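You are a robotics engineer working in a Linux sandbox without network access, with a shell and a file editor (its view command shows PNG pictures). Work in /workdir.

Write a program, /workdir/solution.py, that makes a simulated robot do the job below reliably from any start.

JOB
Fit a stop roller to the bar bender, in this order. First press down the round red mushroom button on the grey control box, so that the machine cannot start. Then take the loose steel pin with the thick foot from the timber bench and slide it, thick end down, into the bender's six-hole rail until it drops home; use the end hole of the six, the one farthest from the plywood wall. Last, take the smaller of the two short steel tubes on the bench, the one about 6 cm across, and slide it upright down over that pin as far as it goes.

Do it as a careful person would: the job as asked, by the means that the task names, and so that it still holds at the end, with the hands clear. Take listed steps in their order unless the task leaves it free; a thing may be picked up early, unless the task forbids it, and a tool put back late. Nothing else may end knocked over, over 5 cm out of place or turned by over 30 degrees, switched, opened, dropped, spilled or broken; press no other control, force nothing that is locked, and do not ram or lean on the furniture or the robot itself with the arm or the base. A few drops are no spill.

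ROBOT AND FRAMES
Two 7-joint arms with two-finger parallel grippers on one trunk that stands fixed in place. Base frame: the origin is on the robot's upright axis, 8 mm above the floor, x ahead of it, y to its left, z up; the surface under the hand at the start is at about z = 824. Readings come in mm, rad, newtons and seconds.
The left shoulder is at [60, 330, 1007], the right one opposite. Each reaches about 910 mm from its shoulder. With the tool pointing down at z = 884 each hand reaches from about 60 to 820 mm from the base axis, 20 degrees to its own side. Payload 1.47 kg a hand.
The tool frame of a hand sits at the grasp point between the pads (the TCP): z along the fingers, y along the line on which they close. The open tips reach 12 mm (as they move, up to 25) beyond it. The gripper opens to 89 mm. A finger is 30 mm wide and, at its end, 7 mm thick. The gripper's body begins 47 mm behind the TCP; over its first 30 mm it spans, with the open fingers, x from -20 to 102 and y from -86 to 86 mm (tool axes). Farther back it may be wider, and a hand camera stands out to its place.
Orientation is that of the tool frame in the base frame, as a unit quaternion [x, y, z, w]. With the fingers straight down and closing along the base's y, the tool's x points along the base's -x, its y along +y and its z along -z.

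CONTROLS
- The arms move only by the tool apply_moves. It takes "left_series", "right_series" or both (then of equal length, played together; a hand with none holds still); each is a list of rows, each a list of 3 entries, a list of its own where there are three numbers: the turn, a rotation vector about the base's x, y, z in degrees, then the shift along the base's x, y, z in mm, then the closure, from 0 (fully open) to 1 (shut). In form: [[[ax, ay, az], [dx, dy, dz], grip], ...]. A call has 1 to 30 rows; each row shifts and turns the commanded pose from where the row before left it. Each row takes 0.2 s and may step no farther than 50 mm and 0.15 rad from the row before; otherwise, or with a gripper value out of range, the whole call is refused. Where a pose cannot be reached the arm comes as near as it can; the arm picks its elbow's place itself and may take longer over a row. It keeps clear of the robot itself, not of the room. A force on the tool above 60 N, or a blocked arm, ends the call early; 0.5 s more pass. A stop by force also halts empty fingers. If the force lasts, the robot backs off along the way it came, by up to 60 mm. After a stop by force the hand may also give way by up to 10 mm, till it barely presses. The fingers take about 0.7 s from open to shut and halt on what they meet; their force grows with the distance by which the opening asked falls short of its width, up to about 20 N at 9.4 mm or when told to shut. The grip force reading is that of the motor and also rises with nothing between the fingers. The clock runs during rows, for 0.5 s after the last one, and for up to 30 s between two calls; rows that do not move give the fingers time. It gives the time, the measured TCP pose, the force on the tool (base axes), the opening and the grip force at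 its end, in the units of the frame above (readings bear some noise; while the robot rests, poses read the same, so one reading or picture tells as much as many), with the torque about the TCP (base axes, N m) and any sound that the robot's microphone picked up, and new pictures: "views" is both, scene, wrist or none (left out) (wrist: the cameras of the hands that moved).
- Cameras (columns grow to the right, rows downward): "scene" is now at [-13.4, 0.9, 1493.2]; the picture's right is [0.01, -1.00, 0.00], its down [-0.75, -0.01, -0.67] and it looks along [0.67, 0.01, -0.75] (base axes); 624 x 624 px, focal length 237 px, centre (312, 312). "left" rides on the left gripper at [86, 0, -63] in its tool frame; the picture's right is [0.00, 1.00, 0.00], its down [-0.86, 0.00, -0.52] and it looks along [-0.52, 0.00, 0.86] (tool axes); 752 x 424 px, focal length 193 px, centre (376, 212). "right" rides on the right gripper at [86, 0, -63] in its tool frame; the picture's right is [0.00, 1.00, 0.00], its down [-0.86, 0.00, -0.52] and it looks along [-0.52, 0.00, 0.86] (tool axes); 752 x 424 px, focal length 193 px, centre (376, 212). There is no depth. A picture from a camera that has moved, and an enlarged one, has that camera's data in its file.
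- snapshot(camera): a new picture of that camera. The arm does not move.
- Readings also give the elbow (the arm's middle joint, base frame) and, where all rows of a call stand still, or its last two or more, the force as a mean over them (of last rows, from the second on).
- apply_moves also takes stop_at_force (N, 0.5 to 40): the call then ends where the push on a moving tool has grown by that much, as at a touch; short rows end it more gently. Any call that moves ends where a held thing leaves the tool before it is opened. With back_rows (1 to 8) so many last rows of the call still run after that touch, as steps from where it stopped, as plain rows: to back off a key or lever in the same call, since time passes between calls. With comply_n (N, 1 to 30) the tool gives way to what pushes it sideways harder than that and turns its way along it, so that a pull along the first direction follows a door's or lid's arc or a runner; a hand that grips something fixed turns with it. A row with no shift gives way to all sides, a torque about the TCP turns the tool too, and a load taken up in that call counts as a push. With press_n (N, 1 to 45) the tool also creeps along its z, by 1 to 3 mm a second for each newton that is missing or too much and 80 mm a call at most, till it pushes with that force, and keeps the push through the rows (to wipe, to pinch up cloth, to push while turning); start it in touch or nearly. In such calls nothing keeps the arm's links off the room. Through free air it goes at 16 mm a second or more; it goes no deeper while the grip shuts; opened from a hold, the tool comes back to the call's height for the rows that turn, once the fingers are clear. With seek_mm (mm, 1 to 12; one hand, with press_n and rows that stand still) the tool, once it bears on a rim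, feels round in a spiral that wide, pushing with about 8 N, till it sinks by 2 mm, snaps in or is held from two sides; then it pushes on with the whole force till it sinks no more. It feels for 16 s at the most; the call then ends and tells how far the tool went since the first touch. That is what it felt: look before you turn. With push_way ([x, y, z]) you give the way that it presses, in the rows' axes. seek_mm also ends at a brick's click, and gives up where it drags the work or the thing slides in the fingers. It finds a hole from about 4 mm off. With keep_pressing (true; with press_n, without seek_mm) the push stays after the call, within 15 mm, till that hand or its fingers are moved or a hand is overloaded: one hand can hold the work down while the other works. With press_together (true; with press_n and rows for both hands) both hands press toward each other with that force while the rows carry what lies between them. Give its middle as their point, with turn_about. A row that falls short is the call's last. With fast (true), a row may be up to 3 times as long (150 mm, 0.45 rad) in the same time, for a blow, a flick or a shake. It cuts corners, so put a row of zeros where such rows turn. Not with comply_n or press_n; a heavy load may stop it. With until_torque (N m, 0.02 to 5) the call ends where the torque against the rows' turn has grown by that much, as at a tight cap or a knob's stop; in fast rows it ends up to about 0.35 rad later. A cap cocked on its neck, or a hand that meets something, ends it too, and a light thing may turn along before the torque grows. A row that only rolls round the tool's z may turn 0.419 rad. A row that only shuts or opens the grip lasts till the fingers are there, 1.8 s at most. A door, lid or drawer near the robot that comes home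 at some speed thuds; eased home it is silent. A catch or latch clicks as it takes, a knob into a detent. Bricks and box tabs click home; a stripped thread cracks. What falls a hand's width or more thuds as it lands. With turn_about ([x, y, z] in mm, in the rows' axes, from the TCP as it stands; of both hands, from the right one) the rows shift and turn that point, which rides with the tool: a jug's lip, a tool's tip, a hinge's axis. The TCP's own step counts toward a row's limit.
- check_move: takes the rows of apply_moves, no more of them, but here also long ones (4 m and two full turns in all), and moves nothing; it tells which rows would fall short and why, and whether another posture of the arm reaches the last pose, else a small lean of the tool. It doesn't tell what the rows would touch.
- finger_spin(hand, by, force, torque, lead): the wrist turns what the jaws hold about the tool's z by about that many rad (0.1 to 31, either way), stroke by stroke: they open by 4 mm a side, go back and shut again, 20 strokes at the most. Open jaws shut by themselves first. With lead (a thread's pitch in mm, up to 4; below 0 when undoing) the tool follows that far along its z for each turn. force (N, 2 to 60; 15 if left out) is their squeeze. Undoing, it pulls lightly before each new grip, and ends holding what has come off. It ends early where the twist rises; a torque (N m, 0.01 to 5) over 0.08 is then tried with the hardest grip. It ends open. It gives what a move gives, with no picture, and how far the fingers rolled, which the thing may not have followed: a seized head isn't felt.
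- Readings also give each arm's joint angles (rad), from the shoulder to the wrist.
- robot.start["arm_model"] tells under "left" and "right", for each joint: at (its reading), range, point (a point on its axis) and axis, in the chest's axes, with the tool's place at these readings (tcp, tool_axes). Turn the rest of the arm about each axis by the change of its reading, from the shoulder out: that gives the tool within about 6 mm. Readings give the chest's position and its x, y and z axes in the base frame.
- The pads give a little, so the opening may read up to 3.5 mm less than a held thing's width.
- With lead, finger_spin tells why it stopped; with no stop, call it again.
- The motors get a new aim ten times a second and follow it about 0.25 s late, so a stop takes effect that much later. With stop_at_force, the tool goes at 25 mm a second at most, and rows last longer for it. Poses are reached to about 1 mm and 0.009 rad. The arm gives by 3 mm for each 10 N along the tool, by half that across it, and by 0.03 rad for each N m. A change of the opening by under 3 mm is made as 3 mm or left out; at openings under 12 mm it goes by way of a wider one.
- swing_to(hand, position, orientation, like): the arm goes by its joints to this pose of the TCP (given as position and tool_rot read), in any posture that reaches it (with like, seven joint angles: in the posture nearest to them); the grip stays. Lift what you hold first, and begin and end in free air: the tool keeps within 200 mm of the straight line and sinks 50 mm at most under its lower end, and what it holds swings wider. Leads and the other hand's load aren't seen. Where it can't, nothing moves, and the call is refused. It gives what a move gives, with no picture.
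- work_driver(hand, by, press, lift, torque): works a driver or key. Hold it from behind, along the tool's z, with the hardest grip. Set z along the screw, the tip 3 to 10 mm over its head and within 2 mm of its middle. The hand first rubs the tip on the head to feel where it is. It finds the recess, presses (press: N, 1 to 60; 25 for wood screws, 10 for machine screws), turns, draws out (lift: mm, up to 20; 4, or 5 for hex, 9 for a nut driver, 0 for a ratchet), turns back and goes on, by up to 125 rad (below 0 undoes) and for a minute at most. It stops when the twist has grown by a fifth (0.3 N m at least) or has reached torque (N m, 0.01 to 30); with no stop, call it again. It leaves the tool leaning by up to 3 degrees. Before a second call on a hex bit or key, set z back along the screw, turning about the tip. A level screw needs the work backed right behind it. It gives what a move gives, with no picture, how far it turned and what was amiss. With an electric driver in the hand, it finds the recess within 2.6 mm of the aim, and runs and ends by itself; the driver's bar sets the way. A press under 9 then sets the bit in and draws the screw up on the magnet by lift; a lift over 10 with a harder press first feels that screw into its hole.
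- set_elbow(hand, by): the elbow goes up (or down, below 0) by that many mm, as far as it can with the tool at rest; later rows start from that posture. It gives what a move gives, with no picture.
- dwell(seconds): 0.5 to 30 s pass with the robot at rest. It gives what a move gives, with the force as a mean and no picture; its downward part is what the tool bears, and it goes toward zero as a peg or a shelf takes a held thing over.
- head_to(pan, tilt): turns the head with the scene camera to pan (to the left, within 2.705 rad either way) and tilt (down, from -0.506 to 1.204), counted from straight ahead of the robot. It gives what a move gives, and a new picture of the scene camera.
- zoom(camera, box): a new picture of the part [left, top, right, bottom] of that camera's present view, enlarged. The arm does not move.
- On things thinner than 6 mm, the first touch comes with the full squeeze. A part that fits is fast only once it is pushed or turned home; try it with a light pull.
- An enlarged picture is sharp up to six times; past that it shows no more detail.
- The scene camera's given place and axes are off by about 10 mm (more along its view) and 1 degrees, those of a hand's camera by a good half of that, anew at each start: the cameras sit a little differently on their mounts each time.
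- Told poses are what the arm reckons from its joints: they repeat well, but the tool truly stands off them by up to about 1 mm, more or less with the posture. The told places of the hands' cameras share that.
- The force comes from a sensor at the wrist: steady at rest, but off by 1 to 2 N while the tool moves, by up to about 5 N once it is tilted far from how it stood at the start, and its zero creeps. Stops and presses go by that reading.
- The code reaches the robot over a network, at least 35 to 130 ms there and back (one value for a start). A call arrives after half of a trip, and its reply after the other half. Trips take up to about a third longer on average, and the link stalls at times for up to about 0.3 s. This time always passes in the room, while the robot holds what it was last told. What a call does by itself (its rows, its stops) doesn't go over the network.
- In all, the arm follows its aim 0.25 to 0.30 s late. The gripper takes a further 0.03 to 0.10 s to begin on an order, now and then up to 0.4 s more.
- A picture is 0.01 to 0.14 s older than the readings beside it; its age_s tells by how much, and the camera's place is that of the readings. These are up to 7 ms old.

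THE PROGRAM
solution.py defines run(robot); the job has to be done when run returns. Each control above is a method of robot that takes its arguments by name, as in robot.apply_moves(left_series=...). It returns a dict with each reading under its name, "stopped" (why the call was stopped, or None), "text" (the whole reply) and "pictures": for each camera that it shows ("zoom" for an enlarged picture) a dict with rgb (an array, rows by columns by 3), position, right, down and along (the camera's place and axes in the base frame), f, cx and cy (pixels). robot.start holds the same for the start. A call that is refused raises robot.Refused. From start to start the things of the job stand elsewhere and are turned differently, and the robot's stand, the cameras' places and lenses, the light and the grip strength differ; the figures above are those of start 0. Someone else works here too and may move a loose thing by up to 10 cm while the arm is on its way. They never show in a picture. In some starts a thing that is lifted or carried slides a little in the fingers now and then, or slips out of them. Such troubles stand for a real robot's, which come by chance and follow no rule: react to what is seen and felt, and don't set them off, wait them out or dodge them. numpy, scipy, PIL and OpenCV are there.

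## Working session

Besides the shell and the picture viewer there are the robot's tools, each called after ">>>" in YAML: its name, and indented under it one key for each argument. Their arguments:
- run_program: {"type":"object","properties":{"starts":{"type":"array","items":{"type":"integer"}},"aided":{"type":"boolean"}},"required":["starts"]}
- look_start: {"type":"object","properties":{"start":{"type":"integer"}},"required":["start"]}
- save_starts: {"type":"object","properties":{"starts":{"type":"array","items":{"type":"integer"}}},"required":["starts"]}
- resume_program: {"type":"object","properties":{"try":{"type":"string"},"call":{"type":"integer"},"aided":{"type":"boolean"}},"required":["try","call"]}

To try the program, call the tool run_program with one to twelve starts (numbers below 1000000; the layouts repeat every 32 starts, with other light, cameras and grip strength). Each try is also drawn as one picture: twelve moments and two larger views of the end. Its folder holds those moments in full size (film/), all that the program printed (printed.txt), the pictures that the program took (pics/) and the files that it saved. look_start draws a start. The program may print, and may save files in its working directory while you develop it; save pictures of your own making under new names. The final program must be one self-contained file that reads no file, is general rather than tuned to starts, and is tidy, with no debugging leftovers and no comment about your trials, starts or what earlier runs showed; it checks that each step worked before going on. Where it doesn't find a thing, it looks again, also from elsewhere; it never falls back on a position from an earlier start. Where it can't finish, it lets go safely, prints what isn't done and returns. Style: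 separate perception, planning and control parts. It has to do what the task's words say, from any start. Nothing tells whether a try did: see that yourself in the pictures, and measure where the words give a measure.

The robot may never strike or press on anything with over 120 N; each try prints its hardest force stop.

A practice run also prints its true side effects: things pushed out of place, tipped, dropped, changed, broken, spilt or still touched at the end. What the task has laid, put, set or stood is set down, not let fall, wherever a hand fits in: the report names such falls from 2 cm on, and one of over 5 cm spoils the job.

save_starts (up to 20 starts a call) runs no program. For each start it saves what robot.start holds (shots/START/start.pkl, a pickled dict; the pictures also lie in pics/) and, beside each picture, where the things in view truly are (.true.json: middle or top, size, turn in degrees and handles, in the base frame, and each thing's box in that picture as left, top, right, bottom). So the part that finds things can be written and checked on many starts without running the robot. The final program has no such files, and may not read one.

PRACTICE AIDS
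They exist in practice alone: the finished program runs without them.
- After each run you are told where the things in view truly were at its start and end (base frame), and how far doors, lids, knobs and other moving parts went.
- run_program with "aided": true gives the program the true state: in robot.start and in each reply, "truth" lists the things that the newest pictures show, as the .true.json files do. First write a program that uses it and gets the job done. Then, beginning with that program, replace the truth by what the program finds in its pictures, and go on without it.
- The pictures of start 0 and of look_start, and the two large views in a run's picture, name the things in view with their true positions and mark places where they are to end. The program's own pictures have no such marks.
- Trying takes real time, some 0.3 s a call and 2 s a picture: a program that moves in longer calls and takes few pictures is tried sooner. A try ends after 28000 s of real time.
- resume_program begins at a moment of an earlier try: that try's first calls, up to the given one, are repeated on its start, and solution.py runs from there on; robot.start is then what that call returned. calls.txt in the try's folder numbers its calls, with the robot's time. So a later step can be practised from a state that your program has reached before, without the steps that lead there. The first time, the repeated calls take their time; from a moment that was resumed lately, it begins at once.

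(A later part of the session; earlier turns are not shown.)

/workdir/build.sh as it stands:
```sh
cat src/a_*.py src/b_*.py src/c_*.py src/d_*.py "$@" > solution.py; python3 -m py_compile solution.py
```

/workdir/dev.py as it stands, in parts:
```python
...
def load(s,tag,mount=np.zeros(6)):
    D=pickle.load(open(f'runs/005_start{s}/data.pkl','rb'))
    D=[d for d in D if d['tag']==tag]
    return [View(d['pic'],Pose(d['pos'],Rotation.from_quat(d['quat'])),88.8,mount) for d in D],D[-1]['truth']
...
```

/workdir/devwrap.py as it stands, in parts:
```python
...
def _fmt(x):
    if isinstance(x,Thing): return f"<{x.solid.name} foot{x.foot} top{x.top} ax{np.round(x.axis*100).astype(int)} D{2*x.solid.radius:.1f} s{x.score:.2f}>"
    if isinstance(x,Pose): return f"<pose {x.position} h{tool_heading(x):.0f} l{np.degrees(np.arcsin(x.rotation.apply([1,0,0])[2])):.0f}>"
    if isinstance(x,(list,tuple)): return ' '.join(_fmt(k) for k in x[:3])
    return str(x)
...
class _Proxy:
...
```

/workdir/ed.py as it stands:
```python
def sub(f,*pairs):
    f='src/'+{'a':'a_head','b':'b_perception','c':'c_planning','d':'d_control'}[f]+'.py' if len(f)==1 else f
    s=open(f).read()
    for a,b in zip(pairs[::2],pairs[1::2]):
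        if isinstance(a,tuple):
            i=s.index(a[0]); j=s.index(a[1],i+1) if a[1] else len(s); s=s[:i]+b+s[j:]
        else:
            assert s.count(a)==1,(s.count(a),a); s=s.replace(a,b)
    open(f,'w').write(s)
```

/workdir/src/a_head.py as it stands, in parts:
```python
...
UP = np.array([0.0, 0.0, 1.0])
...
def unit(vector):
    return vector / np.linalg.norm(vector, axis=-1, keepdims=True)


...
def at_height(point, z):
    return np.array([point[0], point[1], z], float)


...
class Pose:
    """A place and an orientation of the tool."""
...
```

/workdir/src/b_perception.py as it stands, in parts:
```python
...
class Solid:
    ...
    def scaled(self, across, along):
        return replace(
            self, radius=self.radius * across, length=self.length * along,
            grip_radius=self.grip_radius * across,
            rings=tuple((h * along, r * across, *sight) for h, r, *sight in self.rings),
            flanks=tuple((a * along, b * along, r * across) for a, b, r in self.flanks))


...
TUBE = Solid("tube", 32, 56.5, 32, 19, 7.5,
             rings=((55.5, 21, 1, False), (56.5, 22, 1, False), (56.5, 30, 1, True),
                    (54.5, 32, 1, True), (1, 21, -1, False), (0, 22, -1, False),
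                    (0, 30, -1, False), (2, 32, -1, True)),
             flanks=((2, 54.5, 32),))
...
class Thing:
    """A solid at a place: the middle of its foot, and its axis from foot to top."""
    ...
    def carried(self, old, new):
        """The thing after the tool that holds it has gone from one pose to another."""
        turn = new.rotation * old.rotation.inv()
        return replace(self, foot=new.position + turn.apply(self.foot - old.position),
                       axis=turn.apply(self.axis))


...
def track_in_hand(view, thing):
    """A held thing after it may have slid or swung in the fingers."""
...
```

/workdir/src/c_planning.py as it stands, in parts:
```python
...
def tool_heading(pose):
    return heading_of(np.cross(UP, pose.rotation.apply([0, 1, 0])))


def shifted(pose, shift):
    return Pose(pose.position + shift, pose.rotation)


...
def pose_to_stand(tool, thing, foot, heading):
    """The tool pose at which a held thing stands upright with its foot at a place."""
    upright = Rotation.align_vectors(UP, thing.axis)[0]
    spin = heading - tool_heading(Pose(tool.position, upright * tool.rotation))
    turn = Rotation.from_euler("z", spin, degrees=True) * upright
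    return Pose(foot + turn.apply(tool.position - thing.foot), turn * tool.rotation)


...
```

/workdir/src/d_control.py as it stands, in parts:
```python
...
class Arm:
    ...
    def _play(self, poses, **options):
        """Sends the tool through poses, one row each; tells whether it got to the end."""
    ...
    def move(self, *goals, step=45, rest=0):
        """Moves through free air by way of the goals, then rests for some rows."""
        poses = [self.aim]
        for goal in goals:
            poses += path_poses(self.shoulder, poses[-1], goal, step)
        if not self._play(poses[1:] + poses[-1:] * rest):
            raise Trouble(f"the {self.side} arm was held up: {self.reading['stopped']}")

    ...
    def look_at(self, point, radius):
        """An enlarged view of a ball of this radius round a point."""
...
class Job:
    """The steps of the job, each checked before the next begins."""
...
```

>>> resume_program:
  try: "007_start14"
  call: 109
  aided: true

```text
start 14: the program ran to its end; ended at 314 s after 87 calls; force stops 1, the hardest at 81 N; side effects: bush is still touched; picture: runs/008_start14/film.png
truly, at the start (base frame, mm): emergency stop middle [691.0, -315.0, 935.0], slid to 0.0 (shut 0.0, open 8.0); spare stop pin middle [508.0, 145.0, 885.0], turned -177.0 degrees; first pin rail hole top [533.0, 341.0, 793.0], turned -1.0 degrees; small roller bush middle [423.0, -207.0, 854.0], turned 29.0 degrees; return key middle [626.0, -313.0, 917.0], slid to -0.0 (shut 0.0, open 5.0)
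truly, at the end (base frame, mm): emergency stop middle [691.0, -315.0, 927.0], slid to 8.0 (shut 0.0, open 8.0); spare stop pin middle [533.0, 341.0, 853.0], turned -177.0 degrees; first pin rail hole top [533.0, 341.0, 793.0], turned -1.0 degrees; small roller bush middle [533.0, 341.0, 942.0], turned 9.0 degrees; large open stirrup leg middle [405.0, 522.0, 884.0], turned to 0.0 degrees (shut 0.0, open 50.0); large open stirrup leg middle [404.0, 523.0, 872.0], turned to 0.0 degrees (shut 0.0, open 50.0); rusty large open stirrup leg middle [405.0, 521.0, 860.0], turned to 0.0 degrees (shut 0.0, open 50.0); large open stirrup leg middle [404.0, 524.0, 848.0], turned to -0.0 degrees (shut 0.0, open 50.0); medium roller bush middle [732.0, 514.0, 871.0], turned -1.0 degrees; thin feed roller middle [729.0, 190.0, 822.0], turned to 0.0 degrees (shut 0.0, open 360.0); short bending pin middle [732.0, 514.0, 849.0], turned -1.0 degrees; lump of scale middle [386.0, 521.0, 783.0], turned 151.0 degrees; lump of scale middle [396.0, 553.0, 782.0], turned 129.0 degrees; lump of scale middle [388.0, 585.0, 783.0], turned 93.0 degrees; long centre pin middle [715.0, 605.0, 853.0], turned -2.0 degrees; bending disc middle [715.0, 605.0, 810.0], turned to 47.5 degrees (shut 0.0, open 180.0)
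truly, parts that move: emergency stop slides from 0 (shut) to 8 (open) mm: 0 at the start, 0 to 8 on the way, 8 at the end; return key slides from 0 (shut) to 5 (open) mm: -0 at the start, -0 to -0 on the way, -0 at the end; mains isolator turns from 0 (shut) to 90 (open) degrees: 0 at the start, 0 to 0 on the way, 0 at the end; bend angle dial turns from 0 (shut) to 100 (open) degrees: 50 at the start, 50 to 50 on the way, 50 at the end; large open stirrup leg turns from 0 (shut) to 50 (open) degrees: 0 at the start, 0 to 0 on the way, 0 at the end; large open stirrup leg turns from 0 (shut) to 50 (open) degrees: 0 at the start, 0 to 0 on the way, 0 at the end; rusty large open stirrup leg turns from 0 (shut) to 50 (open) degrees: 0 at the start, 0 to 0 on the way, 0 at the end; large open stirrup leg turns from 0 (shut) to 50 (open) degrees: -0 at the start, -0 to -0 on the way, -0 at the end
.1 11.7]
(-4, 0, -6) foot [-3.7 -0.  -1.4] ax [-6.9 -1.3] F [ 0.2 -1.3 12.1] cop [ 4.9 -0.7]
(0, 0, -2) foot [-0.2 -0.4 -1.2] ax [0. 0.] F [ 0.  -0.3  3. ] cop [-19.   17.3]
(0, 0, -4) foot [-0.2 -0.5 -1.3] ax [3.1 1.3] F [ 0.1 -0.8  8.7] cop [-20.1   3.7]
(0, 0, -6) foot [-0.  -0.5 -1.4] ax [3.3 2.8] F [-0.6 -1.2 12.6] cop [-21.3  -3.2]
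(0, 1, -2) foot [ 0.3  0.7 -1. ] ax [0.8 1.8] F [ 0.4 -0.2  3.9] cop [-36.9   9.6]
(0, 1, -4) foot [ 0.3  0.8 -1.1] ax [3.1 1.3] F [ 0.1 -0.7  9.1] cop [-21.3  -0.3]
(0, 1, -6) foot [ 0.3  0.8 -1. ] ax [-0.9  3. ] F [ 1.7 -1.1 12.5] cop [-24.4   2. ]
(0, 2, -2) foot [-0.1  1.7 -1.2] ax [0.8 1.8] F [-0.2 -0.4  3.1] cop [-28.3  21.5]
(0, 2, -4) foot [-0.1  1.8 -1.3] ax [3.3 2.8] F [-0.1 -0.5  8.7] cop [-21.3  -5.8]
(0, 2, -6) foot [-0.2  1.7 -1.3] ax [4.1 4.6] F [-0.8 -1.  12.4] cop [-21.7  -1.5]
(0, 4, -2) foot [-0.2  3.9 -1.1] ax [0.8 1.8] F [-0.1 -0.6  2.7] cop [-8.4 -5.2]
(0, 4, -4) foot [-0.3  3.9 -1.2] ax [3.9 3.1] F [-0.3 -0.2  8.4] cop [-13.9 -18.3]
(0, 4, -6) foot [-0.2  3.9 -1.3] ax [4.7 4.9] F [-1.1 -0.5 12.2] cop [-17.7 -12.4]
(0, 0, -2) foot [-0.2 -0.7 -1.2] ax [-1.8  0.8] F [0.8 0.  3.1] cop [-23.6 -13.4]
(0, 0, -4) foot [-0.1 -0.4 -1.3] ax [2.1 3.8] F [ 0.6 -2.1  9. ] cop [-19.7  -8.7]
(0, 0, -6) foot [-0.1 -0.2 -1.2] ax [4.7 4.9] F [-1.  -1.6 12.7] cop [-16.5 -11.1]
(0, -1, -2) foot [-0.6 -1.3 -1.3] ax [3.5 3.2] F [-1.  -1.6  3.4] cop [-12.    9.1]
(0, -1, -4) foot [-0.4 -1.5 -1.4] ax [3.1 1.3] F [-0.3 -1.   8.9] cop [-16.4   3.5]
(0, -1, -6) foot [-0.3 -1.6 -1.4] ax [0.8 1.8] F [-1.6 -1.3 13. ] cop [-6.5  3.3]
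(0, -2, -2) foot [ 0.6 -2.5  3. ] ax [-5.1 -2.1] F [-1.  -0.9  9.5] cop [20.3  6.8]
(0, -2, -4) foot [ 0.7 -2.5  3. ] ax [-6.9 -1.3] F [-1.9 -1.2 13.4] cop [-6.3  0.5]
(0, -2, -6) foot [ 0.7 -2.5  3. ] ax [-7.7 -3.1] F [-4.6 -1.6 17. ] cop [8.2 5.4]
(0, -4, -2) foot [ 0.5 -4.5  2.7] ax [-4.5 -0.7] F [ 0.9 -0.4  9.5] cop [-10.8  -1.8]
(0, -4, -4) foot [ 0.5 -4.3  2.7] ax [-5.1 -2.1] F [ 0.  -0.9 12.5] cop [-1.6  1.9]
(0, -4, -6) foot [ 0.5 -4.4  2.7] ax [-4.5 -0.7] F [-1.2 -1.1 15.4] cop [3.7 0.7]
(0, 0, -2) foot [-0.1 -1.1  2.7] ax [-0.3  4.4] F [ 0.5 -2.3  9.7] cop [-18.9 -10.2]
(0, 0, -4) foot [-0.2 -1.1  2.7] ax [-0.3  4.4] F [-1.5 -2.9 13.7] cop [-21.1  -7.5]
(0, 0, -6) foot [-0.1 -1.1  2.6] ax [0.5 6.2] F [-3.8 -3.2 16.9] cop [2.9 0. ]
<tube foot[533.1 340.3 915.5] top[533.2 340.6 975.5] ax[  0   0 100] D59.5 s0.00> <tube foot[533.3 340.7 911.7] top[533.4 340.9 971.7] ax[  0   0 100] D59.5 s0.48>
```

```bash
cd /workdir && head -24 runs/008_start14/printed.txt
```

```text
(0, 0, -2) foot [ 0.3 -0.2 -1.1] ax [0.8 1.8] F [-0.1 -1.1  2.9] cop [-4.3  6.3]
(0, 0, -4) foot [-0.2 -0.1 -1.1] ax [0.9 2.2] F [ 1.9 -0.4  8.8] cop [-14.4  -2.9]
(0, 0, -6) foot [-0.3 -0.  -1.2] ax [5.7 2.3] F [-0.9 -0.7 12.8] cop [-14.3  -8.1]
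(1, 0, -2) foot [ 0.9 -0.7 -0.9] ax [0.8 1.8] F [ 0.  -0.1  3.2] cop [-20.8  -2.1]
(1, 0, -4) foot [ 0.9 -0.6 -1. ] ax [3.1 1.3] F [ 0.  -0.2  9.1] cop [-18.6  -7.1]
(1, 0, -6) foot [ 0.8 -0.6 -1. ] ax [3.9 3.1] F [-0.9 -0.5 12.6] cop [-19.4  -7.3]
(2, 0, -2) foot [ 1.7 -0.5 -0.8] ax [3.3 2.8] F [-0.3 -1.2  3.9] cop [-15.9   0.7]
(2, 0, -4) foot [ 1.8 -0.1 -0.9] ax [3.3 2.8] F [-0.2 -0.6  9. ] cop [-20.1  -5.1]
(2, 0, -6) foot [ 1.8 -0.1 -0.9] ax [4.1 4.6] F [-1.2 -0.7 12.7] cop [-17.4  -7.3]
(4, 0, -2) foot [ 3.9 -0.2 -1.1] ax [-1.8  0.8] F [ 0.9 -0.3  4. ] cop [-24.2   5.4]
(4, 0, -4) foot [ 3.8 -0.2 -1.2] ax [3.3 2.8] F [ 0.4 -0.3  9.2] cop [-22.6  -6.5]
(4, 0, -6) foot [ 3.7 -0.3 -1.2] ax [4.7 4.9] F [-0.7 -0.6 13. ] cop [-20.2  -7.4]
(0, 0, -2) foot [-0.  -0.6 -1.1] ax [0.8 1.8] F [ 0.8 -0.3  4.5] cop [-35.9  -1.9]
(0, 0, -4) foot [ 0.1 -0.5 -1.2] ax [3.1 1.3] F [0.5 0.  9.2] cop [-25.2 -12.4]
(0, 0, -6) foot [ 0.  -0.5 -1.2] ax [3.5 3.2] F [-0.5 -0.3 12.9] cop [-23.5 -11.7]
(-1, 0, -2) foot [-1.1 -0.4 -1.2] ax [0.8 1.8] F [-0.6 -0.2  3.2] cop [-3.   5.5]
(-1, 0, -4) foot [-1.  -0.5 -1.2] ax [0.8 1.8] F [-0.9 -0.4  8.9] cop [-9.   8.3]
(-1, 0, -6) foot [-1.  -0.4 -1.2] ax [0.8 1.8] F [-1.5 -0.9 12.7] cop [-5.4 -5.1]
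(-2, 0, -2) foot [-1.5 -0.3 -1.2] ax [-1.8  0.8] F [ 0.2 -0.2  2.2] cop [33.2 -5.5]
(-2, 0, -4) foot [-1.6 -0.3 -1.2] ax [-6.2  0.5] F [ 1.7 -0.5  8.1] cop [9.8 6. ]
(-2, 0, -6) foot [-1.9 -0.3 -1.2] ax [-2.6 -1. ] F [-1.3 -1.  12.8] cop [10.9 -0.1]
(-4, 0, -2) foot [-4.   0.1 -1.4] ax [-1.8  0.8] F [-0.6  0.1  2.4] cop [24.7  1.8]
(-4, 0, -4) foot [-3.7 -0.1 -1.4] ax [-2.6 -1. ] F [-0.1 -1.   8.6] cop [ 6.1 11.7]
(-4, 0, -6) foot [-3.7 -0.  -1.4] ax [-6.9 -1.3] F [ 0.2 -1.3 12.1] cop [ 4.9 -0.7]
```

```bash
cd /workdir && cat > exp1.py <<'E'

def run(robot):
    robot.start.setdefault('arm_model',{s:{'point':[[60,330*g,0]]} for s,g in (('left',1),('right',-1))})
    robot=_Proxy(robot)
    job=Job(robot); arm=job.left; arm.closure=1.0
    arm.mount=np.array([9.14712,1.1791,9.1842,-0.00261,-0.00528,0.00339])
    tube=Thing(TUBE.scaled(59.5/64,60/56.5),np.array([533.5,341.9,930.1]),UP)
    tool=arm.pose
    top=np.array([533.6,341.3,911.7])
    u=unit(at_height(tool.rotation.apply([0,1,0]),0)); v=np.cross(UP,u)
    def pose(e,z,th):
        p=pose_to_stand(tool,tube,top,tool_heading(tool)); R=Rotation.from_rotvec(np.radians(th)*v)
        return Pose(top+e*u+z*UP+R.apply(p.position-top),R*p.rotation)
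    def show(tag):
        t=tube.carried(tool,arm.pose); F=arm.force-F0; T=(np.array(arm.reading['left_ft_torque'])-T0)*1000
        M=T+np.cross(arm.pose.position-t.foot,F); B=np.array([u,v,UP])
        print(tag,'foot',B@(t.foot-top),'ax',(B@t.axis)[:2]*1000,'F',B@F,'cop',(B@np.array([-M[1],M[0],0]))[:2]/max(F[2],1))
    try:
        arm.move(pose(4,5,6),step=8,rest=3)
        F0=arm.force; T0=np.array(arm.reading['left_ft_torque'])
        for e,z,th in [(4,0,6),(4,-3,6),(3,-3,6),(2,-3,6),(1,-3,6),(0,-3,6),(-1,-3,6),(-2,-3,6),(-3,-3,6),(-3,-4,4),(-3,-4,2),(-3,-4,1),(-3,-4,0),(-2,-5,0),(-1,-6,0),(-1,-8,0),(-1,-10,0)]:
            arm.move(pose(e,z,th),step=2,rest=2); show((e,z,th))
        print(_fmt(tube.carried(tool,arm.pose)),_fmt(track_in_hand(arm.look_at(tube.top-35*UP,62),tube.carried(tool,arm.pose))))
    finally: pickle.dump(_rec,open('rec.pkl','wb'))
E
sh build.sh devwrap.py exp1.py
```

```text
(no output)
```

>>> resume_program:
  try: "007_start14"
  call: 109

```text
start 14: the program ran to its end; ended at 210 s after 19 calls; force stops 0; side effects: bush is still touched; picture: runs/009_start14/film.png
truly, at the start (base frame, mm): emergency stop middle [691.0, -315.0, 935.0], slid to 0.0 (shut 0.0, open 8.0); spare stop pin middle [508.0, 145.0, 885.0], turned -177.0 degrees; first pin rail hole top [533.0, 341.0, 793.0], turned -1.0 degrees; small roller bush middle [423.0, -207.0, 854.0], turned 29.0 degrees; return key middle [626.0, -313.0, 917.0], slid to -0.0 (shut 0.0, open 5.0)
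truly, at the end (base frame, mm): emergency stop middle [691.0, -315.0, 927.0], slid to 8.0 (shut 0.0, open 8.0); spare stop pin middle [534.0, 342.0, 853.0], turned -177.0 degrees; first pin rail hole top [533.0, 341.0, 793.0], turned -1.0 degrees; small roller bush middle [534.0, 342.0, 943.0], turned 9.0 degrees; large open stirrup leg middle [405.0, 522.0, 884.0], turned to 0.0 degrees (shut 0.0, open 50.0); large open stirrup leg middle [404.0, 523.0, 872.0], turned to 0.0 degrees (shut 0.0, open 50.0); rusty large open stirrup leg middle [405.0, 521.0, 860.0], turned to 0.0 degrees (shut 0.0, open 50.0); large open stirrup leg middle [404.0, 524.0, 848.0], turned to -0.0 degrees (shut 0.0, open 50.0); medium roller bush middle [732.0, 514.0, 871.0], turned -1.0 degrees; thin feed roller middle [729.0, 190.0, 822.0], turned to 0.0 degrees (shut 0.0, open 360.0); lump of scale middle [386.0, 521.0, 783.0], turned 151.0 degrees; lump of scale middle [396.0, 553.0, 782.0], turned 129.0 degrees; lump of scale middle [388.0, 585.0, 783.0], turned 93.0 degrees; long centre pin middle [715.0, 605.0, 853.0], turned -2.0 degrees; bending disc middle [715.0, 605.0, 810.0], turned to 47.5 degrees (shut 0.0, open 180.0); lump of scale middle [395.0, 616.0, 782.0], turned 0.0 degrees
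truly, parts that move: emergency stop slides from 0 (shut) to 8 (open) mm: 0 at the start, 0 to 8 on the way, 8 at the end; return key slides from 0 (shut) to 5 (open) mm: -0 at the start, -0 to -0 on the way, -0 at the end; large open stirrup leg turns from 0 (shut) to 50 (open) degrees: 0 at the start, 0 to 0 on the way, 0 at the end; large open stirrup leg turns from 0 (shut) to 50 (open) degrees: 0 at the start, 0 to 0 on the way, 0 at the end; rusty large open stirrup leg turns from 0 (shut) to 50 (open) degrees: 0 at the start, 0 to 0 on the way, 0 at the end; large open stirrup leg turns from 0 (shut) to 50 (open) degrees: -0 at the start, -0 to -0 on the way, -0 at the end; thin feed roller turns from 0 (shut) to 360 (open) degrees: 0 at the start, 0 to 0 on the way, 0 at the end; bending disc turns from 0 (shut) to 180 (open) degrees: 47.5 at the start, 47.5 to 47.5 on the way, 47.5 at the end
(4, 0, 6) foot [ 4.7  0.2 -0.6] ax [109.    3.9] F [-0.1 -0.9  0.6] cop [25.8 63.7]
(4, -3, 6) foot [ 4.5 -0.  -0.6] ax [111.1   9.1] F [ 1.8 -2.3  5.8] cop [-0.4 -1.3]
(3, -3, 6) foot [ 3.3 -0.4 -0.5] ax [112.2   2.5] F [ 1.  -0.3  8.9] cop [-3.6  7.2]
(2, -3, 6) foot [ 2.8 -0.2 -0.4] ax [108.6   1. ] F [ 2.9 -1.  10.2] cop [-4.5 20.8]
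(1, -3, 6) foot [ 2.2 -0.4 -0.5] ax [107.5  -1.6] F [ 3.3 -0.5 10.3] cop [-6.6 19. ]
(0, -3, 6) foot [ 1.8 -0.2 -0.4] ax [106.4   0.1] F [ 4.3 -1.2 10.5] cop [-9.2 12.3]
(-1, -3, 6) foot [ 0.6 -0.  -0.4] ax [106.8   0.2] F [ 4.5 -1.4 10.6] cop [-6.2 22.5]
(-2, -3, 6) foot [ 0.6 -0.1 -0.4] ax [106.8   0.2] F [ 4.3 -1.3 10.7] cop [-5.4 19.1]
(-3, -3, 6) foot [-0.5  0.  -0.1] ax [104.2   1.2] F [ 4.9 -1.2 11.4] cop [-5.2 13.7]
(-3, -4, 4) foot [-1.3  0.2 -0. ] ax [73.4  1.7] F [ 4.4 -1.2 11.5] cop [-6.9  4.7]
(-3, -4, 2) foot [-1.7  0.   0.3] ax [39.6  3.1] F [ 4.7 -1.3 12.5] cop [-8.1  2.1]
(-3, -4, 1) foot [-0.8 -0.1  0.2] ax [20.3  4.4] F [ 4.8 -1.3 12.5] cop [-11.2   5. ]
(-3, -4, 0) foot [-1.3 -0.1  0.2] ax [1.4 2.7] F [ 4.6 -2.  12.6] cop [-11.1  -2.9]
(-2, -5, 0) foot [ 0.1 -0.5  0. ] ax [1.4 2.7] F [ 5.  -1.6 13.8] cop [-7.6 -5.2]
(-1, -6, 0) foot [ 0.2 -0.5  0. ] ax [1.4 2.7] F [ 4.9 -2.8 15.6] cop [-4.4 -1.4]
(-1, -8, 0) foot [-0.2 -0.4  0. ] ax [3.2 3.5] F [ 5.6 -3.1 18.7] cop [-4.7 -4.3]
(-1, -10, 0) foot [-0.5 -0.3  0.1] ax [7.6 3.2] F [ 6.  -2.6 21.2] cop [-5.8 -7.2]
<tube foot[533.7 341.8 911.8] top[533.6 341.4 971.8] ax[  0  -1 100] D59.5 s0.00> <tube foot[534.  341.7 911.7] top[533.8 341.3 971.7] ax[  0  -1 100] D59.5 s0.50>
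```

```bash
cd /workdir && python3 - <<'E'
from ed import sub
sub('exp1.py','def pose(e,z,th):','def pose(e,z,th,w=0):','top+e*u+z*UP','top+e*u+w*v+z*UP',
'pose(4,5,6)','pose(4,8,14)',
("        for e,z,th in [","        print(_fmt(tube.c"),'''        for w in (-2,-1,0,1,2,3,4):
            arm.move(pose(5,5,14,w),step=3,rest=1)
            arm._play([shifted(arm.aim,-0.4*(k+1)*UP) for k in range(22)],stop_at_force=2); show(('probe',w))
            arm.move(pose(5,5,14,w),step=3)
        arm.move(pose(4,5,14,1),step=3,rest=1)
        for e,z,th in [(4,0,14),(4,-1.5,14),(3,-1.5,14),(2,-1.5,14),(1,-1.5,14),(0,-1.5,14),(-1,-1.5,14),(-2,-1.5,14),(-3,-1.5,14),(-3,-2,10),(-3,-2,7),(-3,-2,4),(-3,-2,2),(-3,-2,0),(-3,-2,-1),(-2,-4,0),(-1,-6,0),(-1,-10,0)]:
            arm.move(pose(e,z,th,1),step=2,rest=2); show((e,z,th))
''')
E
sh build.sh devwrap.py exp1.py
```

```text
(no output)
```

>>> resume_program:
  try: "007_start14"
  call: 109

```text
start 14: the program ran to its end; ended at 237 s after 42 calls; force stops 0; side effects: bush is still touched; picture: runs/010_start14/film.png
truly, at the start (base frame, mm): emergency stop middle [691.0, -315.0, 935.0], slid to 0.0 (shut 0.0, open 8.0); spare stop pin middle [508.0, 145.0, 885.0], turned -177.0 degrees; first pin rail hole top [533.0, 341.0, 793.0], turned -1.0 degrees; small roller bush middle [423.0, -207.0, 854.0], turned 29.0 degrees; return key middle [626.0, -313.0, 917.0], slid to -0.0 (shut 0.0, open 5.0)
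truly, at the end (base frame, mm): emergency stop middle [691.0, -315.0, 927.0], slid to 8.0 (shut 0.0, open 8.0); spare stop pin middle [534.0, 342.0, 854.0], turned -177.0 degrees; first pin rail hole top [533.0, 341.0, 793.0], turned -1.0 degrees; small roller bush middle [537.0, 341.0, 943.0], turned 10.0 degrees; large open stirrup leg middle [405.0, 522.0, 884.0], turned to 0.0 degrees (shut 0.0, open 50.0); large open stirrup leg middle [404.0, 523.0, 872.0], turned to 0.0 degrees (shut 0.0, open 50.0); rusty large open stirrup leg middle [405.0, 521.0, 860.0], turned to 0.0 degrees (shut 0.0, open 50.0); large open stirrup leg middle [404.0, 524.0, 848.0], turned to -0.0 degrees (shut 0.0, open 50.0); lump of scale middle [391.0, 488.0, 782.0], turned 155.0 degrees; medium roller bush middle [732.0, 514.0, 871.0], turned -1.0 degrees; thin feed roller middle [729.0, 190.0, 822.0], turned to 0.0 degrees (shut 0.0, open 360.0); lump of scale middle [386.0, 521.0, 783.0], turned 151.0 degrees; lump of scale middle [396.0, 553.0, 782.0], turned 129.0 degrees; lump of scale middle [388.0, 585.0, 783.0], turned 93.0 degrees; long centre pin middle [715.0, 605.0, 853.0], turned -2.0 degrees; bending disc middle [715.0, 605.0, 810.0], turned to 47.5 degrees (shut 0.0, open 180.0)
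truly, parts that move: emergency stop slides from 0 (shut) to 8 (open) mm: 0 at the start, 0 to 8 on the way, 8 at the end; return key slides from 0 (shut) to 5 (open) mm: -0 at the start, -0 to -0 on the way, -0 at the end; large open stirrup leg turns from 0 (shut) to 50 (open) degrees: 0 at the start, 0 to 0 on the way, 0 at the end; large open stirrup leg turns from 0 (shut) to 50 (open) degrees: 0 at the start, 0 to 0 on the way, 0 at the end; rusty large open stirrup leg turns from 0 (shut) to 50 (open) degrees: 0 at the start, 0 to 0 on the way, 0 at the end; large open stirrup leg turns from 0 (shut) to 50 (open) degrees: -0 at the start, -0 to -0 on the way, -0 at the end; thin feed roller turns from 0 (shut) to 360 (open) degrees: 0 at the start, 0 to 0 on the way, 0 at the end; bending disc turns from 0 (shut) to 180 (open) degrees: 47.5 at the start, 47.5 to 47.5 on the way, 47.5 at the end
('probe', -2) foot [ 5.  -1.2  6. ] ax [244.4  -7.3] F [-0.2  1.5  1.8] cop [  4.  -15.4]
('probe', -1) foot [ 5.4 -2.   5.9] ax [242.2   4.5] F [-0.   0.3  1.9] cop [ 10.5 -12.6]
('probe', 0) foot [5.1 0.  5.8] ax [243.3  11.9] F [ 0.5 -0.1  1.9] cop [ -3.7 -45.5]
('probe', 1) foot [5.6 0.3 5.7] ax [245.    1.8] F [ 0.3 -0.4  1.7] cop [ -8.9 -17.6]
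('probe', 2) foot [4.4 0.6 5.8] ax [234.6  -4.2] F [ 1.6 -1.9  1.6] cop [-36.7   4.9]
('probe', 3) foot [4.7 3.3 6.1] ax [246.7  -0.5] F [ 0.1 -2.5  1.3] cop [ 10.9 -23.2]
('probe', 4) foot [5.4 4.1 6.2] ax [240.1  -0.6] F [ 0.5 -2.7  1.2] cop [-17.   3.]
(4, 0, 14) foot [3.  2.8 6.2] ax [250.3  -6.6] F [ 3.  -1.8  9.5] cop [-4.2 -9.1]
(4, -1.5, 14) foot [3.1 2.9 6.2] ax [251.3  -8.4] F [ 4.  -2.2 12.2] cop [-7.2 -8.5]
(3, -1.5, 14) foot [2.8 3.5 6.2] ax [251.3  -8.4] F [ 4.4 -3.1 12.4] cop [-6.6 -0. ]
(2, -1.5, 14) foot [2.6 3.4 6.2] ax [249.3  -9.2] F [ 6.4 -3.4 12.9] cop [-5.9  3.9]
(1, -1.5, 14) foot [2.5 3.4 6.2] ax [245.1  -9. ] F [ 9.4 -3.8 13.8] cop [-4.6  6.6]
(0, -1.5, 14) foot [2.3 3.2 6.2] ax [245.1  -9. ] F [ 9.8 -3.9 13.8] cop [-5.5  8.6]
(-1, -1.5, 14) foot [2.3 3.2 6.3] ax [240.5  -8.4] F [12.4 -4.4 14.9] cop [-4.3  7.8]
(-2, -1.5, 14) foot [2.2 3.1 6.2] ax [238.1  -7.4] F [14.2 -6.  15.5] cop [-4.3 11.1]
(-3, -1.5, 14) foot [-1.   3.2  6.3] ax [242.3  -7.6] F [ 9.6 -4.1 14. ] cop [-0.8 -0.6]
(-3, -2, 10) foot [-1.5  3.1  6.2] ax [179.1  -6.8] F [ 7.6 -3.6 14.1] cop [-8.5  0.5]
(-3, -2, 7) foot [-1.8  3.1  6.6] ax [126.9  -8.3] F [ 8.1 -3.6 13.9] cop [-11.5  -1.5]
(-3, -2, 4) foot [-2.6  3.1  6.6] ax [72.6 -6.3] F [ 6.2 -1.4 13.3] cop [-4.   1.3]
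(-3, -2, 2) foot [-2.7  3.   6.8] ax [37.9 -8.1] F [ 6.8 -3.2 15.3] cop [-5.3 -2.7]
(-3, -2, 0) foot [-2.5  3.6  6.7] ax [ 3.1 -9.3] F [ 7.  -3.4 15.7] cop [-4.6 -3. ]
(-3, -2, -1) foot [-2.8  3.4  6.8] ax [-13.9  -5.5] F [ 6.8 -3.6 15.1] cop [-10.6   3.2]
(-2, -4, 0) foot [-2.8  3.4  6.9] ax [-0.3 -6.5] F [ 6.9 -4.  18.3] cop [-6.4  0.7]
(-1, -6, 0) foot [-2.8  3.4  6.9] ax [ 4.9 -8.6] F [ 5.7 -3.  20.4] cop [-5.7 -0.3]
(-1, -10, 0) foot [-2.8  3.6  6.9] ax [  3.8 -11.1] F [ 8.1 -4.6 26.6] cop [-4.9  1.2]
<tube foot[538.1 340.7 918.6] top[537.4 341.  978.6] ax[ -1   1 100] D59.5 s0.00> <tube foot[537.7 342.7 912.4] top[537.9 340.7 972.3] ax[  0  -3 100] D59.5 s0.48>
```

```bash
cd /workdir && python3 - <<'E'
from ed import sub
sub('exp1.py','pose(4,8,14),step=8,rest=3)','pose(4,16,14),step=8,rest=3)\n        tube=track_in_hand(arm.look_at(tube.carried(tool,arm.pose).middle,62),tube.carried(tool,arm.pose)).carried(arm.pose,tool); print(_fmt(tube))',
("        for w in (-2","        print(_fmt(tube.c"),'''        def touch(e,w,th):
            arm.move(pose(e,6,th,w),step=3,rest=1)
            arm._play([shifted(arm.aim,-0.4*(k+1)*UP) for k in range(30)],stop_at_force=2); show(('probe',e,w))
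        for w in (-3,-2,-1,0,1,2,3):
            touch(5,w,14)
            arm.move(pose(5,6,14,w),step=3)
        touch(4,0.5,14); z0=(tube.carried(tool,arm.pose).foot-top)[2]
        for e,z,th in [(4,-1.5,14),(3,-1.5,14),(2,-1.5,14),(1,-1.5,14),(0,-1.5,14),(-1,-1.5,14),(-2,-1.5,14),(-3,-1.5,14),(-3,-2,10),(-3,-2,7),(-3,-2,4),(-3,-2,2),(-3,-2,0),(-3,-2,-1),(-2,-4,0),(-1,-6,0),(-1,-10,0)]:
            arm.move(pose(e,z+z0,th,0.5),step=2,rest=2); show((e,z,th))
''')
E
sh build.sh devwrap.py exp1.py
```

```text
(no output)
```

>>> resume_program:
  try: "007_start14"
  call: 109

```text
start 14: the program ran to its end; ended at 261 s after 43 calls; force stops 0; side effects: bush is still touched; picture: runs/011_start14/film.png
truly, at the start (base frame, mm): emergency stop middle [691.0, -315.0, 935.0], slid to 0.0 (shut 0.0, open 8.0); spare stop pin middle [508.0, 145.0, 885.0], turned -177.0 degrees; first pin rail hole top [533.0, 341.0, 793.0], turned -1.0 degrees; small roller bush middle [423.0, -207.0, 854.0], turned 29.0 degrees; return key middle [626.0, -313.0, 917.0], slid to -0.0 (shut 0.0, open 5.0)
truly, at the end (base frame, mm): emergency stop middle [691.0, -315.0, 927.0], slid to 8.0 (shut 0.0, open 8.0); spare stop pin middle [533.0, 342.0, 853.0], turned -178.0 degrees; first pin rail hole top [533.0, 341.0, 793.0], turned -1.0 degrees; small roller bush middle [536.0, 342.0, 942.0], turned 9.0 degrees; large open stirrup leg middle [405.0, 522.0, 884.0], turned to 0.0 degrees (shut 0.0, open 50.0); large open stirrup leg middle [404.0, 523.0, 872.0], turned to 0.0 degrees (shut 0.0, open 50.0); rusty large open stirrup leg middle [405.0, 521.0, 860.0], turned to 0.0 degrees (shut 0.0, open 50.0); large open stirrup leg middle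 [404.0, 524.0, 848.0], turned to -0.0 degrees (shut 0.0, open 50.0); medium roller bush middle [732.0, 514.0, 871.0], turned -1.0 degrees; thin feed roller middle [729.0, 190.0, 822.0], turned to 0.0 degrees (shut 0.0, open 360.0); lump of scale middle [386.0, 521.0, 783.0], turned 151.0 degrees; lump of scale middle [396.0, 553.0, 782.0], turned 129.0 degrees; lump of scale middle [388.0, 585.0, 783.0], turned 93.0 degrees; long centre pin middle [715.0, 605.0, 853.0], turned -2.0 degrees; bending disc middle [715.0, 605.0, 810.0], turned to 47.5 degrees (shut 0.0, open 180.0); lump of scale middle [395.0, 616.0, 782.0], turned 0.0 degrees
truly, parts that move: emergency stop slides from 0 (shut) to 8 (open) mm: 0 at the start, 0 to 8 on the way, 8 at the end; return key slides from 0 (shut) to 5 (open) mm: -0 at the start, -0 to -0 on the way, -0 at the end; large open stirrup leg turns from 0 (shut) to 50 (open) degrees: 0 at the start, 0 to 0 on the way, 0 at the end; large open stirrup leg turns from 0 (shut) to 50 (open) degrees: 0 at the start, 0 to 0 on the way, 0 at the end; rusty large open stirrup leg turns from 0 (shut) to 50 (open) degrees: 0 at the start, 0 to 0 on the way, 0 at the end; large open stirrup leg turns from 0 (shut) to 50 (open) degrees: -0 at the start, -0 to -0 on the way, -0 at the end; thin feed roller turns from 0 (shut) to 360 (open) degrees: 0 at the start, 0 to 0 on the way, 0 at the end; bending disc turns from 0 (shut) to 180 (open) degrees: 47.5 at the start, 47.5 to 47.5 on the way, 47.5 at the end
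<tube foot[533.4 341.6 929.7] top[533.4 341.6 989.7] ax[  0   0 100] D59.5 s0.49>
('probe', 5, -3) foot [ 6.  -2.4  1. ] ax [245.7   0.1] F [1.7 1.  1.4] cop [-9.2 75.3]
('probe', 5, -2) foot [ 4.4 -1.9  1. ] ax [244.   -0.7] F [0.3 0.4 0.2] cop [-25.9  65.7]
('probe', 5, -1) foot [ 5.4 -0.5 -0.9] ax [241.8   0.2] F [0.3 1.  0.6] cop [-50.1  68.7]
('probe', 5, 0) foot [ 4.6 -0.7 -1. ] ax [241.8   0.2] F [-0.1  0.4  0.5] cop [24.3 66.9]
('probe', 5, 1) foot [ 4.5  0.2 -0.3] ax [240.2   3.7] F [ 0.5 -1.1 -0.5] cop [-42.1  45.7]
('probe', 5, 2) foot [5.1 2.6 1.2] ax [240.2   3.7] F [ 0.  -0.4  0.7] cop [42.6 -1. ]
('probe', 5, 3) foot [4.7 3.  2.5] ax [243.3   1. ] F [ 0.9 -1.   0. ] cop [-89.5 119.8]
('probe', 4, 0.5) foot [ 3.4 -0.  -0.7] ax [245.7   0.1] F [ 0.6 -1.3 -0.4] cop [-86.9  54.3]
(4, -1.5, 14) foot [ 3.9  0.1 -1. ] ax [239.5  -1.8] F [ 0.6 -3.2  1.2] cop [-46.5  25.4]
(3, -1.5, 14) foot [ 3.8  0.1 -1. ] ax [238.4  -3.1] F [ 1.  -1.7  2.5] cop [-28.6  -2.7]
(2, -1.5, 14) foot [ 3.1 -0.1 -1.2] ax [239.5  -0.5] F [ 0.8 -3.2  2.9] cop [-21.6  24.4]
(1, -1.5, 14) foot [ 2.3 -0.2 -1.1] ax [235.6  -1.7] F [ 2.  -3.1  2.2] cop [-43.8  56. ]
(0, -1.5, 14) foot [ 2.2 -0.1 -1.1] ax [235.6  -1.7] F [ 2.4 -2.9  2.3] cop [-41.9  43.3]
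(-1, -1.5, 14) foot [ 1.   0.4 -1.2] ax [235.6  -6.5] F [ 2.6 -2.4  2.8] cop [-28.7  50.5]
(-2, -1.5, 14) foot [ 0.4  0.5 -0.9] ax [232.8  -5.1] F [ 3.7 -1.9  4. ] cop [-22.6  30.8]
(-3, -1.5, 14) foot [-0.4  0.8 -0.9] ax [232.8  -5.1] F [ 4.  -1.9  4.1] cop [-19.6  24.9]
(-3, -2, 10) foot [-1.5  1.  -0.6] ax [168.3  -4.1] F [ 3.1 -1.6  4.6] cop [-11.3  10.7]
(-3, -2, 7) foot [-1.6  0.9 -0.4] ax [119.2  -2. ] F [ 4.1 -2.3  5.6] cop [-17.5  -8.6]
(-3, -2, 4) foot [-1.4  0.6 -0.2] ax [65.1 -8.7] F [ 3.3 -1.2  5.6] cop [-1.5 10.7]
(-3, -2, 2) foot [-1.4  1.1 -0.2] ax [28.4 -6.4] F [ 3.5 -1.8  5.1] cop [-15.1   4.8]
(-3, -2, 0) foot [-1.2  1.4 -0.2] ax [-5.5 -4.9] F [ 3.1 -1.8  5.2] cop [-14.9  19.2]
(-3, -2, -1) foot [-1.7  1.5 -0. ] ax [-20.9  -4.2] F [ 3.7 -1.9  6.7] cop [-12.   11.8]
(-2, -4, 0) foot [-2.   1.6 -0.7] ax [ -3.  -10.7] F [-1.6  0.5  9.5] cop [12.9  2.8]
(-1, -6, 0) foot [-2.   1.6 -0.7] ax [ -3.  -10.7] F [-1.7 -0.6 10.9] cop [16.6  7. ]
(-1, -10, 0) foot [-2.   1.7 -0.7] ax [ -4.1 -13.2] F [-0.4 -0.6 18.1] cop [17.4  1.3]
<tube foot[536.2 341.4 911. ] top[535.9 342.2 971. ] ax[ -1   1 100] D59.5 s0.49> <tube foot[537.  341.3 911.9] top[536.6 342.  971.9] ax[ -1   1 100] D59.5 s0.48>
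```

>>> save_starts:
  starts: [46,78,110,40,72,104,32,64,33,65,34,66,35,67,36,68,37,38,39,41]

```text
shots/46: start.pkl, pics/000_scene.true.json, pics/000_right.true.json, pics/000_left.true.json
shots/78: start.pkl, pics/000_scene.true.json, pics/000_right.true.json, pics/000_left.true.json
shots/110: start.pkl, pics/000_scene.true.json, pics/000_right.true.json, pics/000_left.true.json
shots/40: start.pkl, pics/000_scene.true.json, pics/000_right.true.json, pics/000_left.true.json
shots/72: start.pkl, pics/000_scene.true.json, pics/000_right.true.json, pics/000_left.true.json
shots/104: start.pkl, pics/000_scene.true.json, pics/000_right.true.json, pics/000_left.true.json
shots/32: start.pkl, pics/000_scene.true.json, pics/000_right.true.json, pics/000_left.true.json
shots/64: start.pkl, pics/000_scene.true.json, pics/000_right.true.json, pics/000_left.true.json
shots/33: start.pkl, pics/000_scene.true.json, pics/000_right.true.json, pics/000_left.true.json
shots/65: start.pkl, pics/000_scene.true.json, pics/000_right.true.json, pics/000_left.true.json
shots/34: start.pkl, pics/000_scene.true.json, pics/000_right.true.json, pics/000_left.true.json
shots/66: start.pkl, pics/000_scene.true.json, pics/000_right.true.json, pics/000_left.true.json
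shots/35: start.pkl, pics/000_scene.true.json, pics/000_right.true.json, pics/000_left.true.json
shots/67: start.pkl, pics/000_scene.true.json, pics/000_right.true.json, pics/000_left.true.json
shots/36: start.pkl, pics/000_scene.true.json, pics/000_right.true.json, pics/000_left.true.json
shots/68: start.pkl, pics/000_scene.true.json, pics/000_right.true.json, pics/000_left.true.json
shots/37: start.pkl, pics/000_scene.true.json, pics/000_right.true.json, pics/000_left.true.json
shots/38: start.pkl, pics/000_scene.true.json, pics/000_right.true.json, pics/000_left.true.json
shots/39: start.pkl, pics/000_scene.true.json, pics/000_right.true.json, pics/000_left.true.json
shots/41: start.pkl, pics/000_scene.true.json, pics/000_right.true.json, pics/000_left.true.json
```

```bash
cd /workdir && python3 - <<'E'
import json,glob
for s in [46, 78, 110, 40, 72, 104, 32, 64, 33, 65, 34, 66, 35, 67, 36, 68, 37, 38, 39, 41]:
    d=json.load(open(glob.glob(f'/workdir/shots/{s}/pics/*scene*.true.json')[0]))
    print(s,s%32,[(t['size'],t.get('centre'),t.get('tilt')) for t in d['things'] if 'size' in t and 'centre' in t])
E
```

```text
46 14 [([48.0, 48.0, 120.0], [508.0, 145.0, 885.0], 0), ([60.0, 60.0, 59.0], [423.0, -207.0, 854.0], 0)]
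78 14 [([48.0, 48.0, 120.0], [508.0, 145.0, 885.0], 0), ([60.0, 60.0, 59.0], [423.0, -207.0, 854.0], 0)]
110 14 [([48.0, 48.0, 120.0], [508.0, 145.0, 885.0], 0), ([60.0, 60.0, 59.0], [423.0, -207.0, 854.0], 0)]
40 8 [([48.0, 48.0, 120.0], [505.0, 86.0, 889.0], 0), ([61.0, 61.0, 55.0], [434.0, -12.0, 856.0], 0)]
72 8 [([48.0, 48.0, 120.0], [505.0, 86.0, 889.0], 0), ([61.0, 61.0, 55.0], [434.0, -12.0, 856.0], 0)]
104 8 [([48.0, 48.0, 120.0], [505.0, 86.0, 889.0], 0), ([61.0, 61.0, 55.0], [434.0, -12.0, 856.0], 0)]
32 0 [([48.0, 48.0, 120.0], [473.0, -70.0, 883.0], 0), ([64.0, 64.0, 56.0], [349.0, -87.0, 852.0], 0)]
64 0 [([48.0, 48.0, 120.0], [473.0, -70.0, 883.0], 0), ([64.0, 64.0, 56.0], [349.0, -87.0, 852.0], 0)]
33 1 [([48.0, 48.0, 120.0], [578.0, -18.0, 896.0], 0), ([63.0, 63.0, 60.0], [536.0, -178.0, 866.0], 0)]
65 1 [([48.0, 48.0, 120.0], [578.0, -18.0, 896.0], 0), ([63.0, 63.0, 60.0], [536.0, -178.0, 866.0], 0)]
34 2 [([48.0, 48.0, 120.0], [376.0, 98.0, 887.0], 0), ([62.0, 62.0, 54.0], [488.0, -190.0, 854.0], 0)]
66 2 [([48.0, 48.0, 120.0], [376.0, 98.0, 887.0], 0), ([62.0, 62.0, 54.0], [488.0, -189.0, 854.0], 0)]
35 3 [([48.0, 48.0, 120.0], [388.0, 105.0, 900.0], 0), ([63.0, 63.0, 59.0], [556.0, -136.0, 870.0], 0)]
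67 3 [([48.0, 48.0, 120.0], [388.0, 105.0, 900.0], 0), ([63.0, 63.0, 59.0], [556.0, -136.0, 870.0], 0)]
36 4 [([48.0, 48.0, 120.0], [658.0, -7.0, 900.0], 0), ([69.0, 69.0, 53.0], [426.0, -148.0, 867.0], 0)]
68 4 [([48.0, 48.0, 120.0], [658.0, -7.0, 900.0], 0), ([69.0, 69.0, 53.0], [426.0, -148.0, 867.0], 0)]
37 5 [([48.0, 48.0, 120.0], [679.0, 10.0, 886.0], 0), ([66.0, 66.0, 55.0], [442.0, -113.0, 853.0], 0)]
38 6 [([48.0, 48.0, 120.0], [639.0, -28.0, 896.0], 0), ([66.0, 66.0, 55.0], [456.0, -198.0, 863.0], 0)]
39 7 [([48.0, 48.0, 120.0], [356.0, 141.0, 891.0], 0), ([64.0, 64.0, 58.0], [424.0, -210.0, 860.0], 0)]
41 9 [([48.0, 48.0, 120.0], [589.0, 5.0, 889.0], 0), ([68.0, 68.0, 56.0], [437.0, -60.0, 857.0], 0)]
```

```bash
cd /workdir && python3 - <<'E'
from ed import sub
sub('exp1.py','pose(4,16,14),step=8','pose(0,16,0),step=8',
("        def touch","        print(_fmt(tube.c"),'''        c=np.array([0.5,0.3])
        for k in range(26):
            arm.move(pose(c[0],5,0,c[1]),step=3,rest=3); F0=arm.force; T0=np.array(arm.reading['left_ft_torque'])
            if arm._play([shifted(arm.aim,-0.6*(k+1)*UP) for k in range(25)],stop_at_force=3): print('IN'); break
            show('touch')
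            p=arm.aim
            arm.move(shifted(p,-16*UP),step=3,rest=3); cop=show('   push')
            if arm.pose.position[2]<p.position[2]-8: print('sank'); break
            arm.move(shifted(p,4*UP),step=4)
            c=c+0.5*(cop-[-3,0])/20
'''
,"'cop',(B@np.array([-M[1],M[0],0]))[:2]/max(F[2],1))","'cop',cop:=(B@np.array([-M[1],M[0],0]))[:2]/max(F[2],1)); return cop")
E
sh build.sh devwrap.py exp1.py
```

```text
(no output)
```

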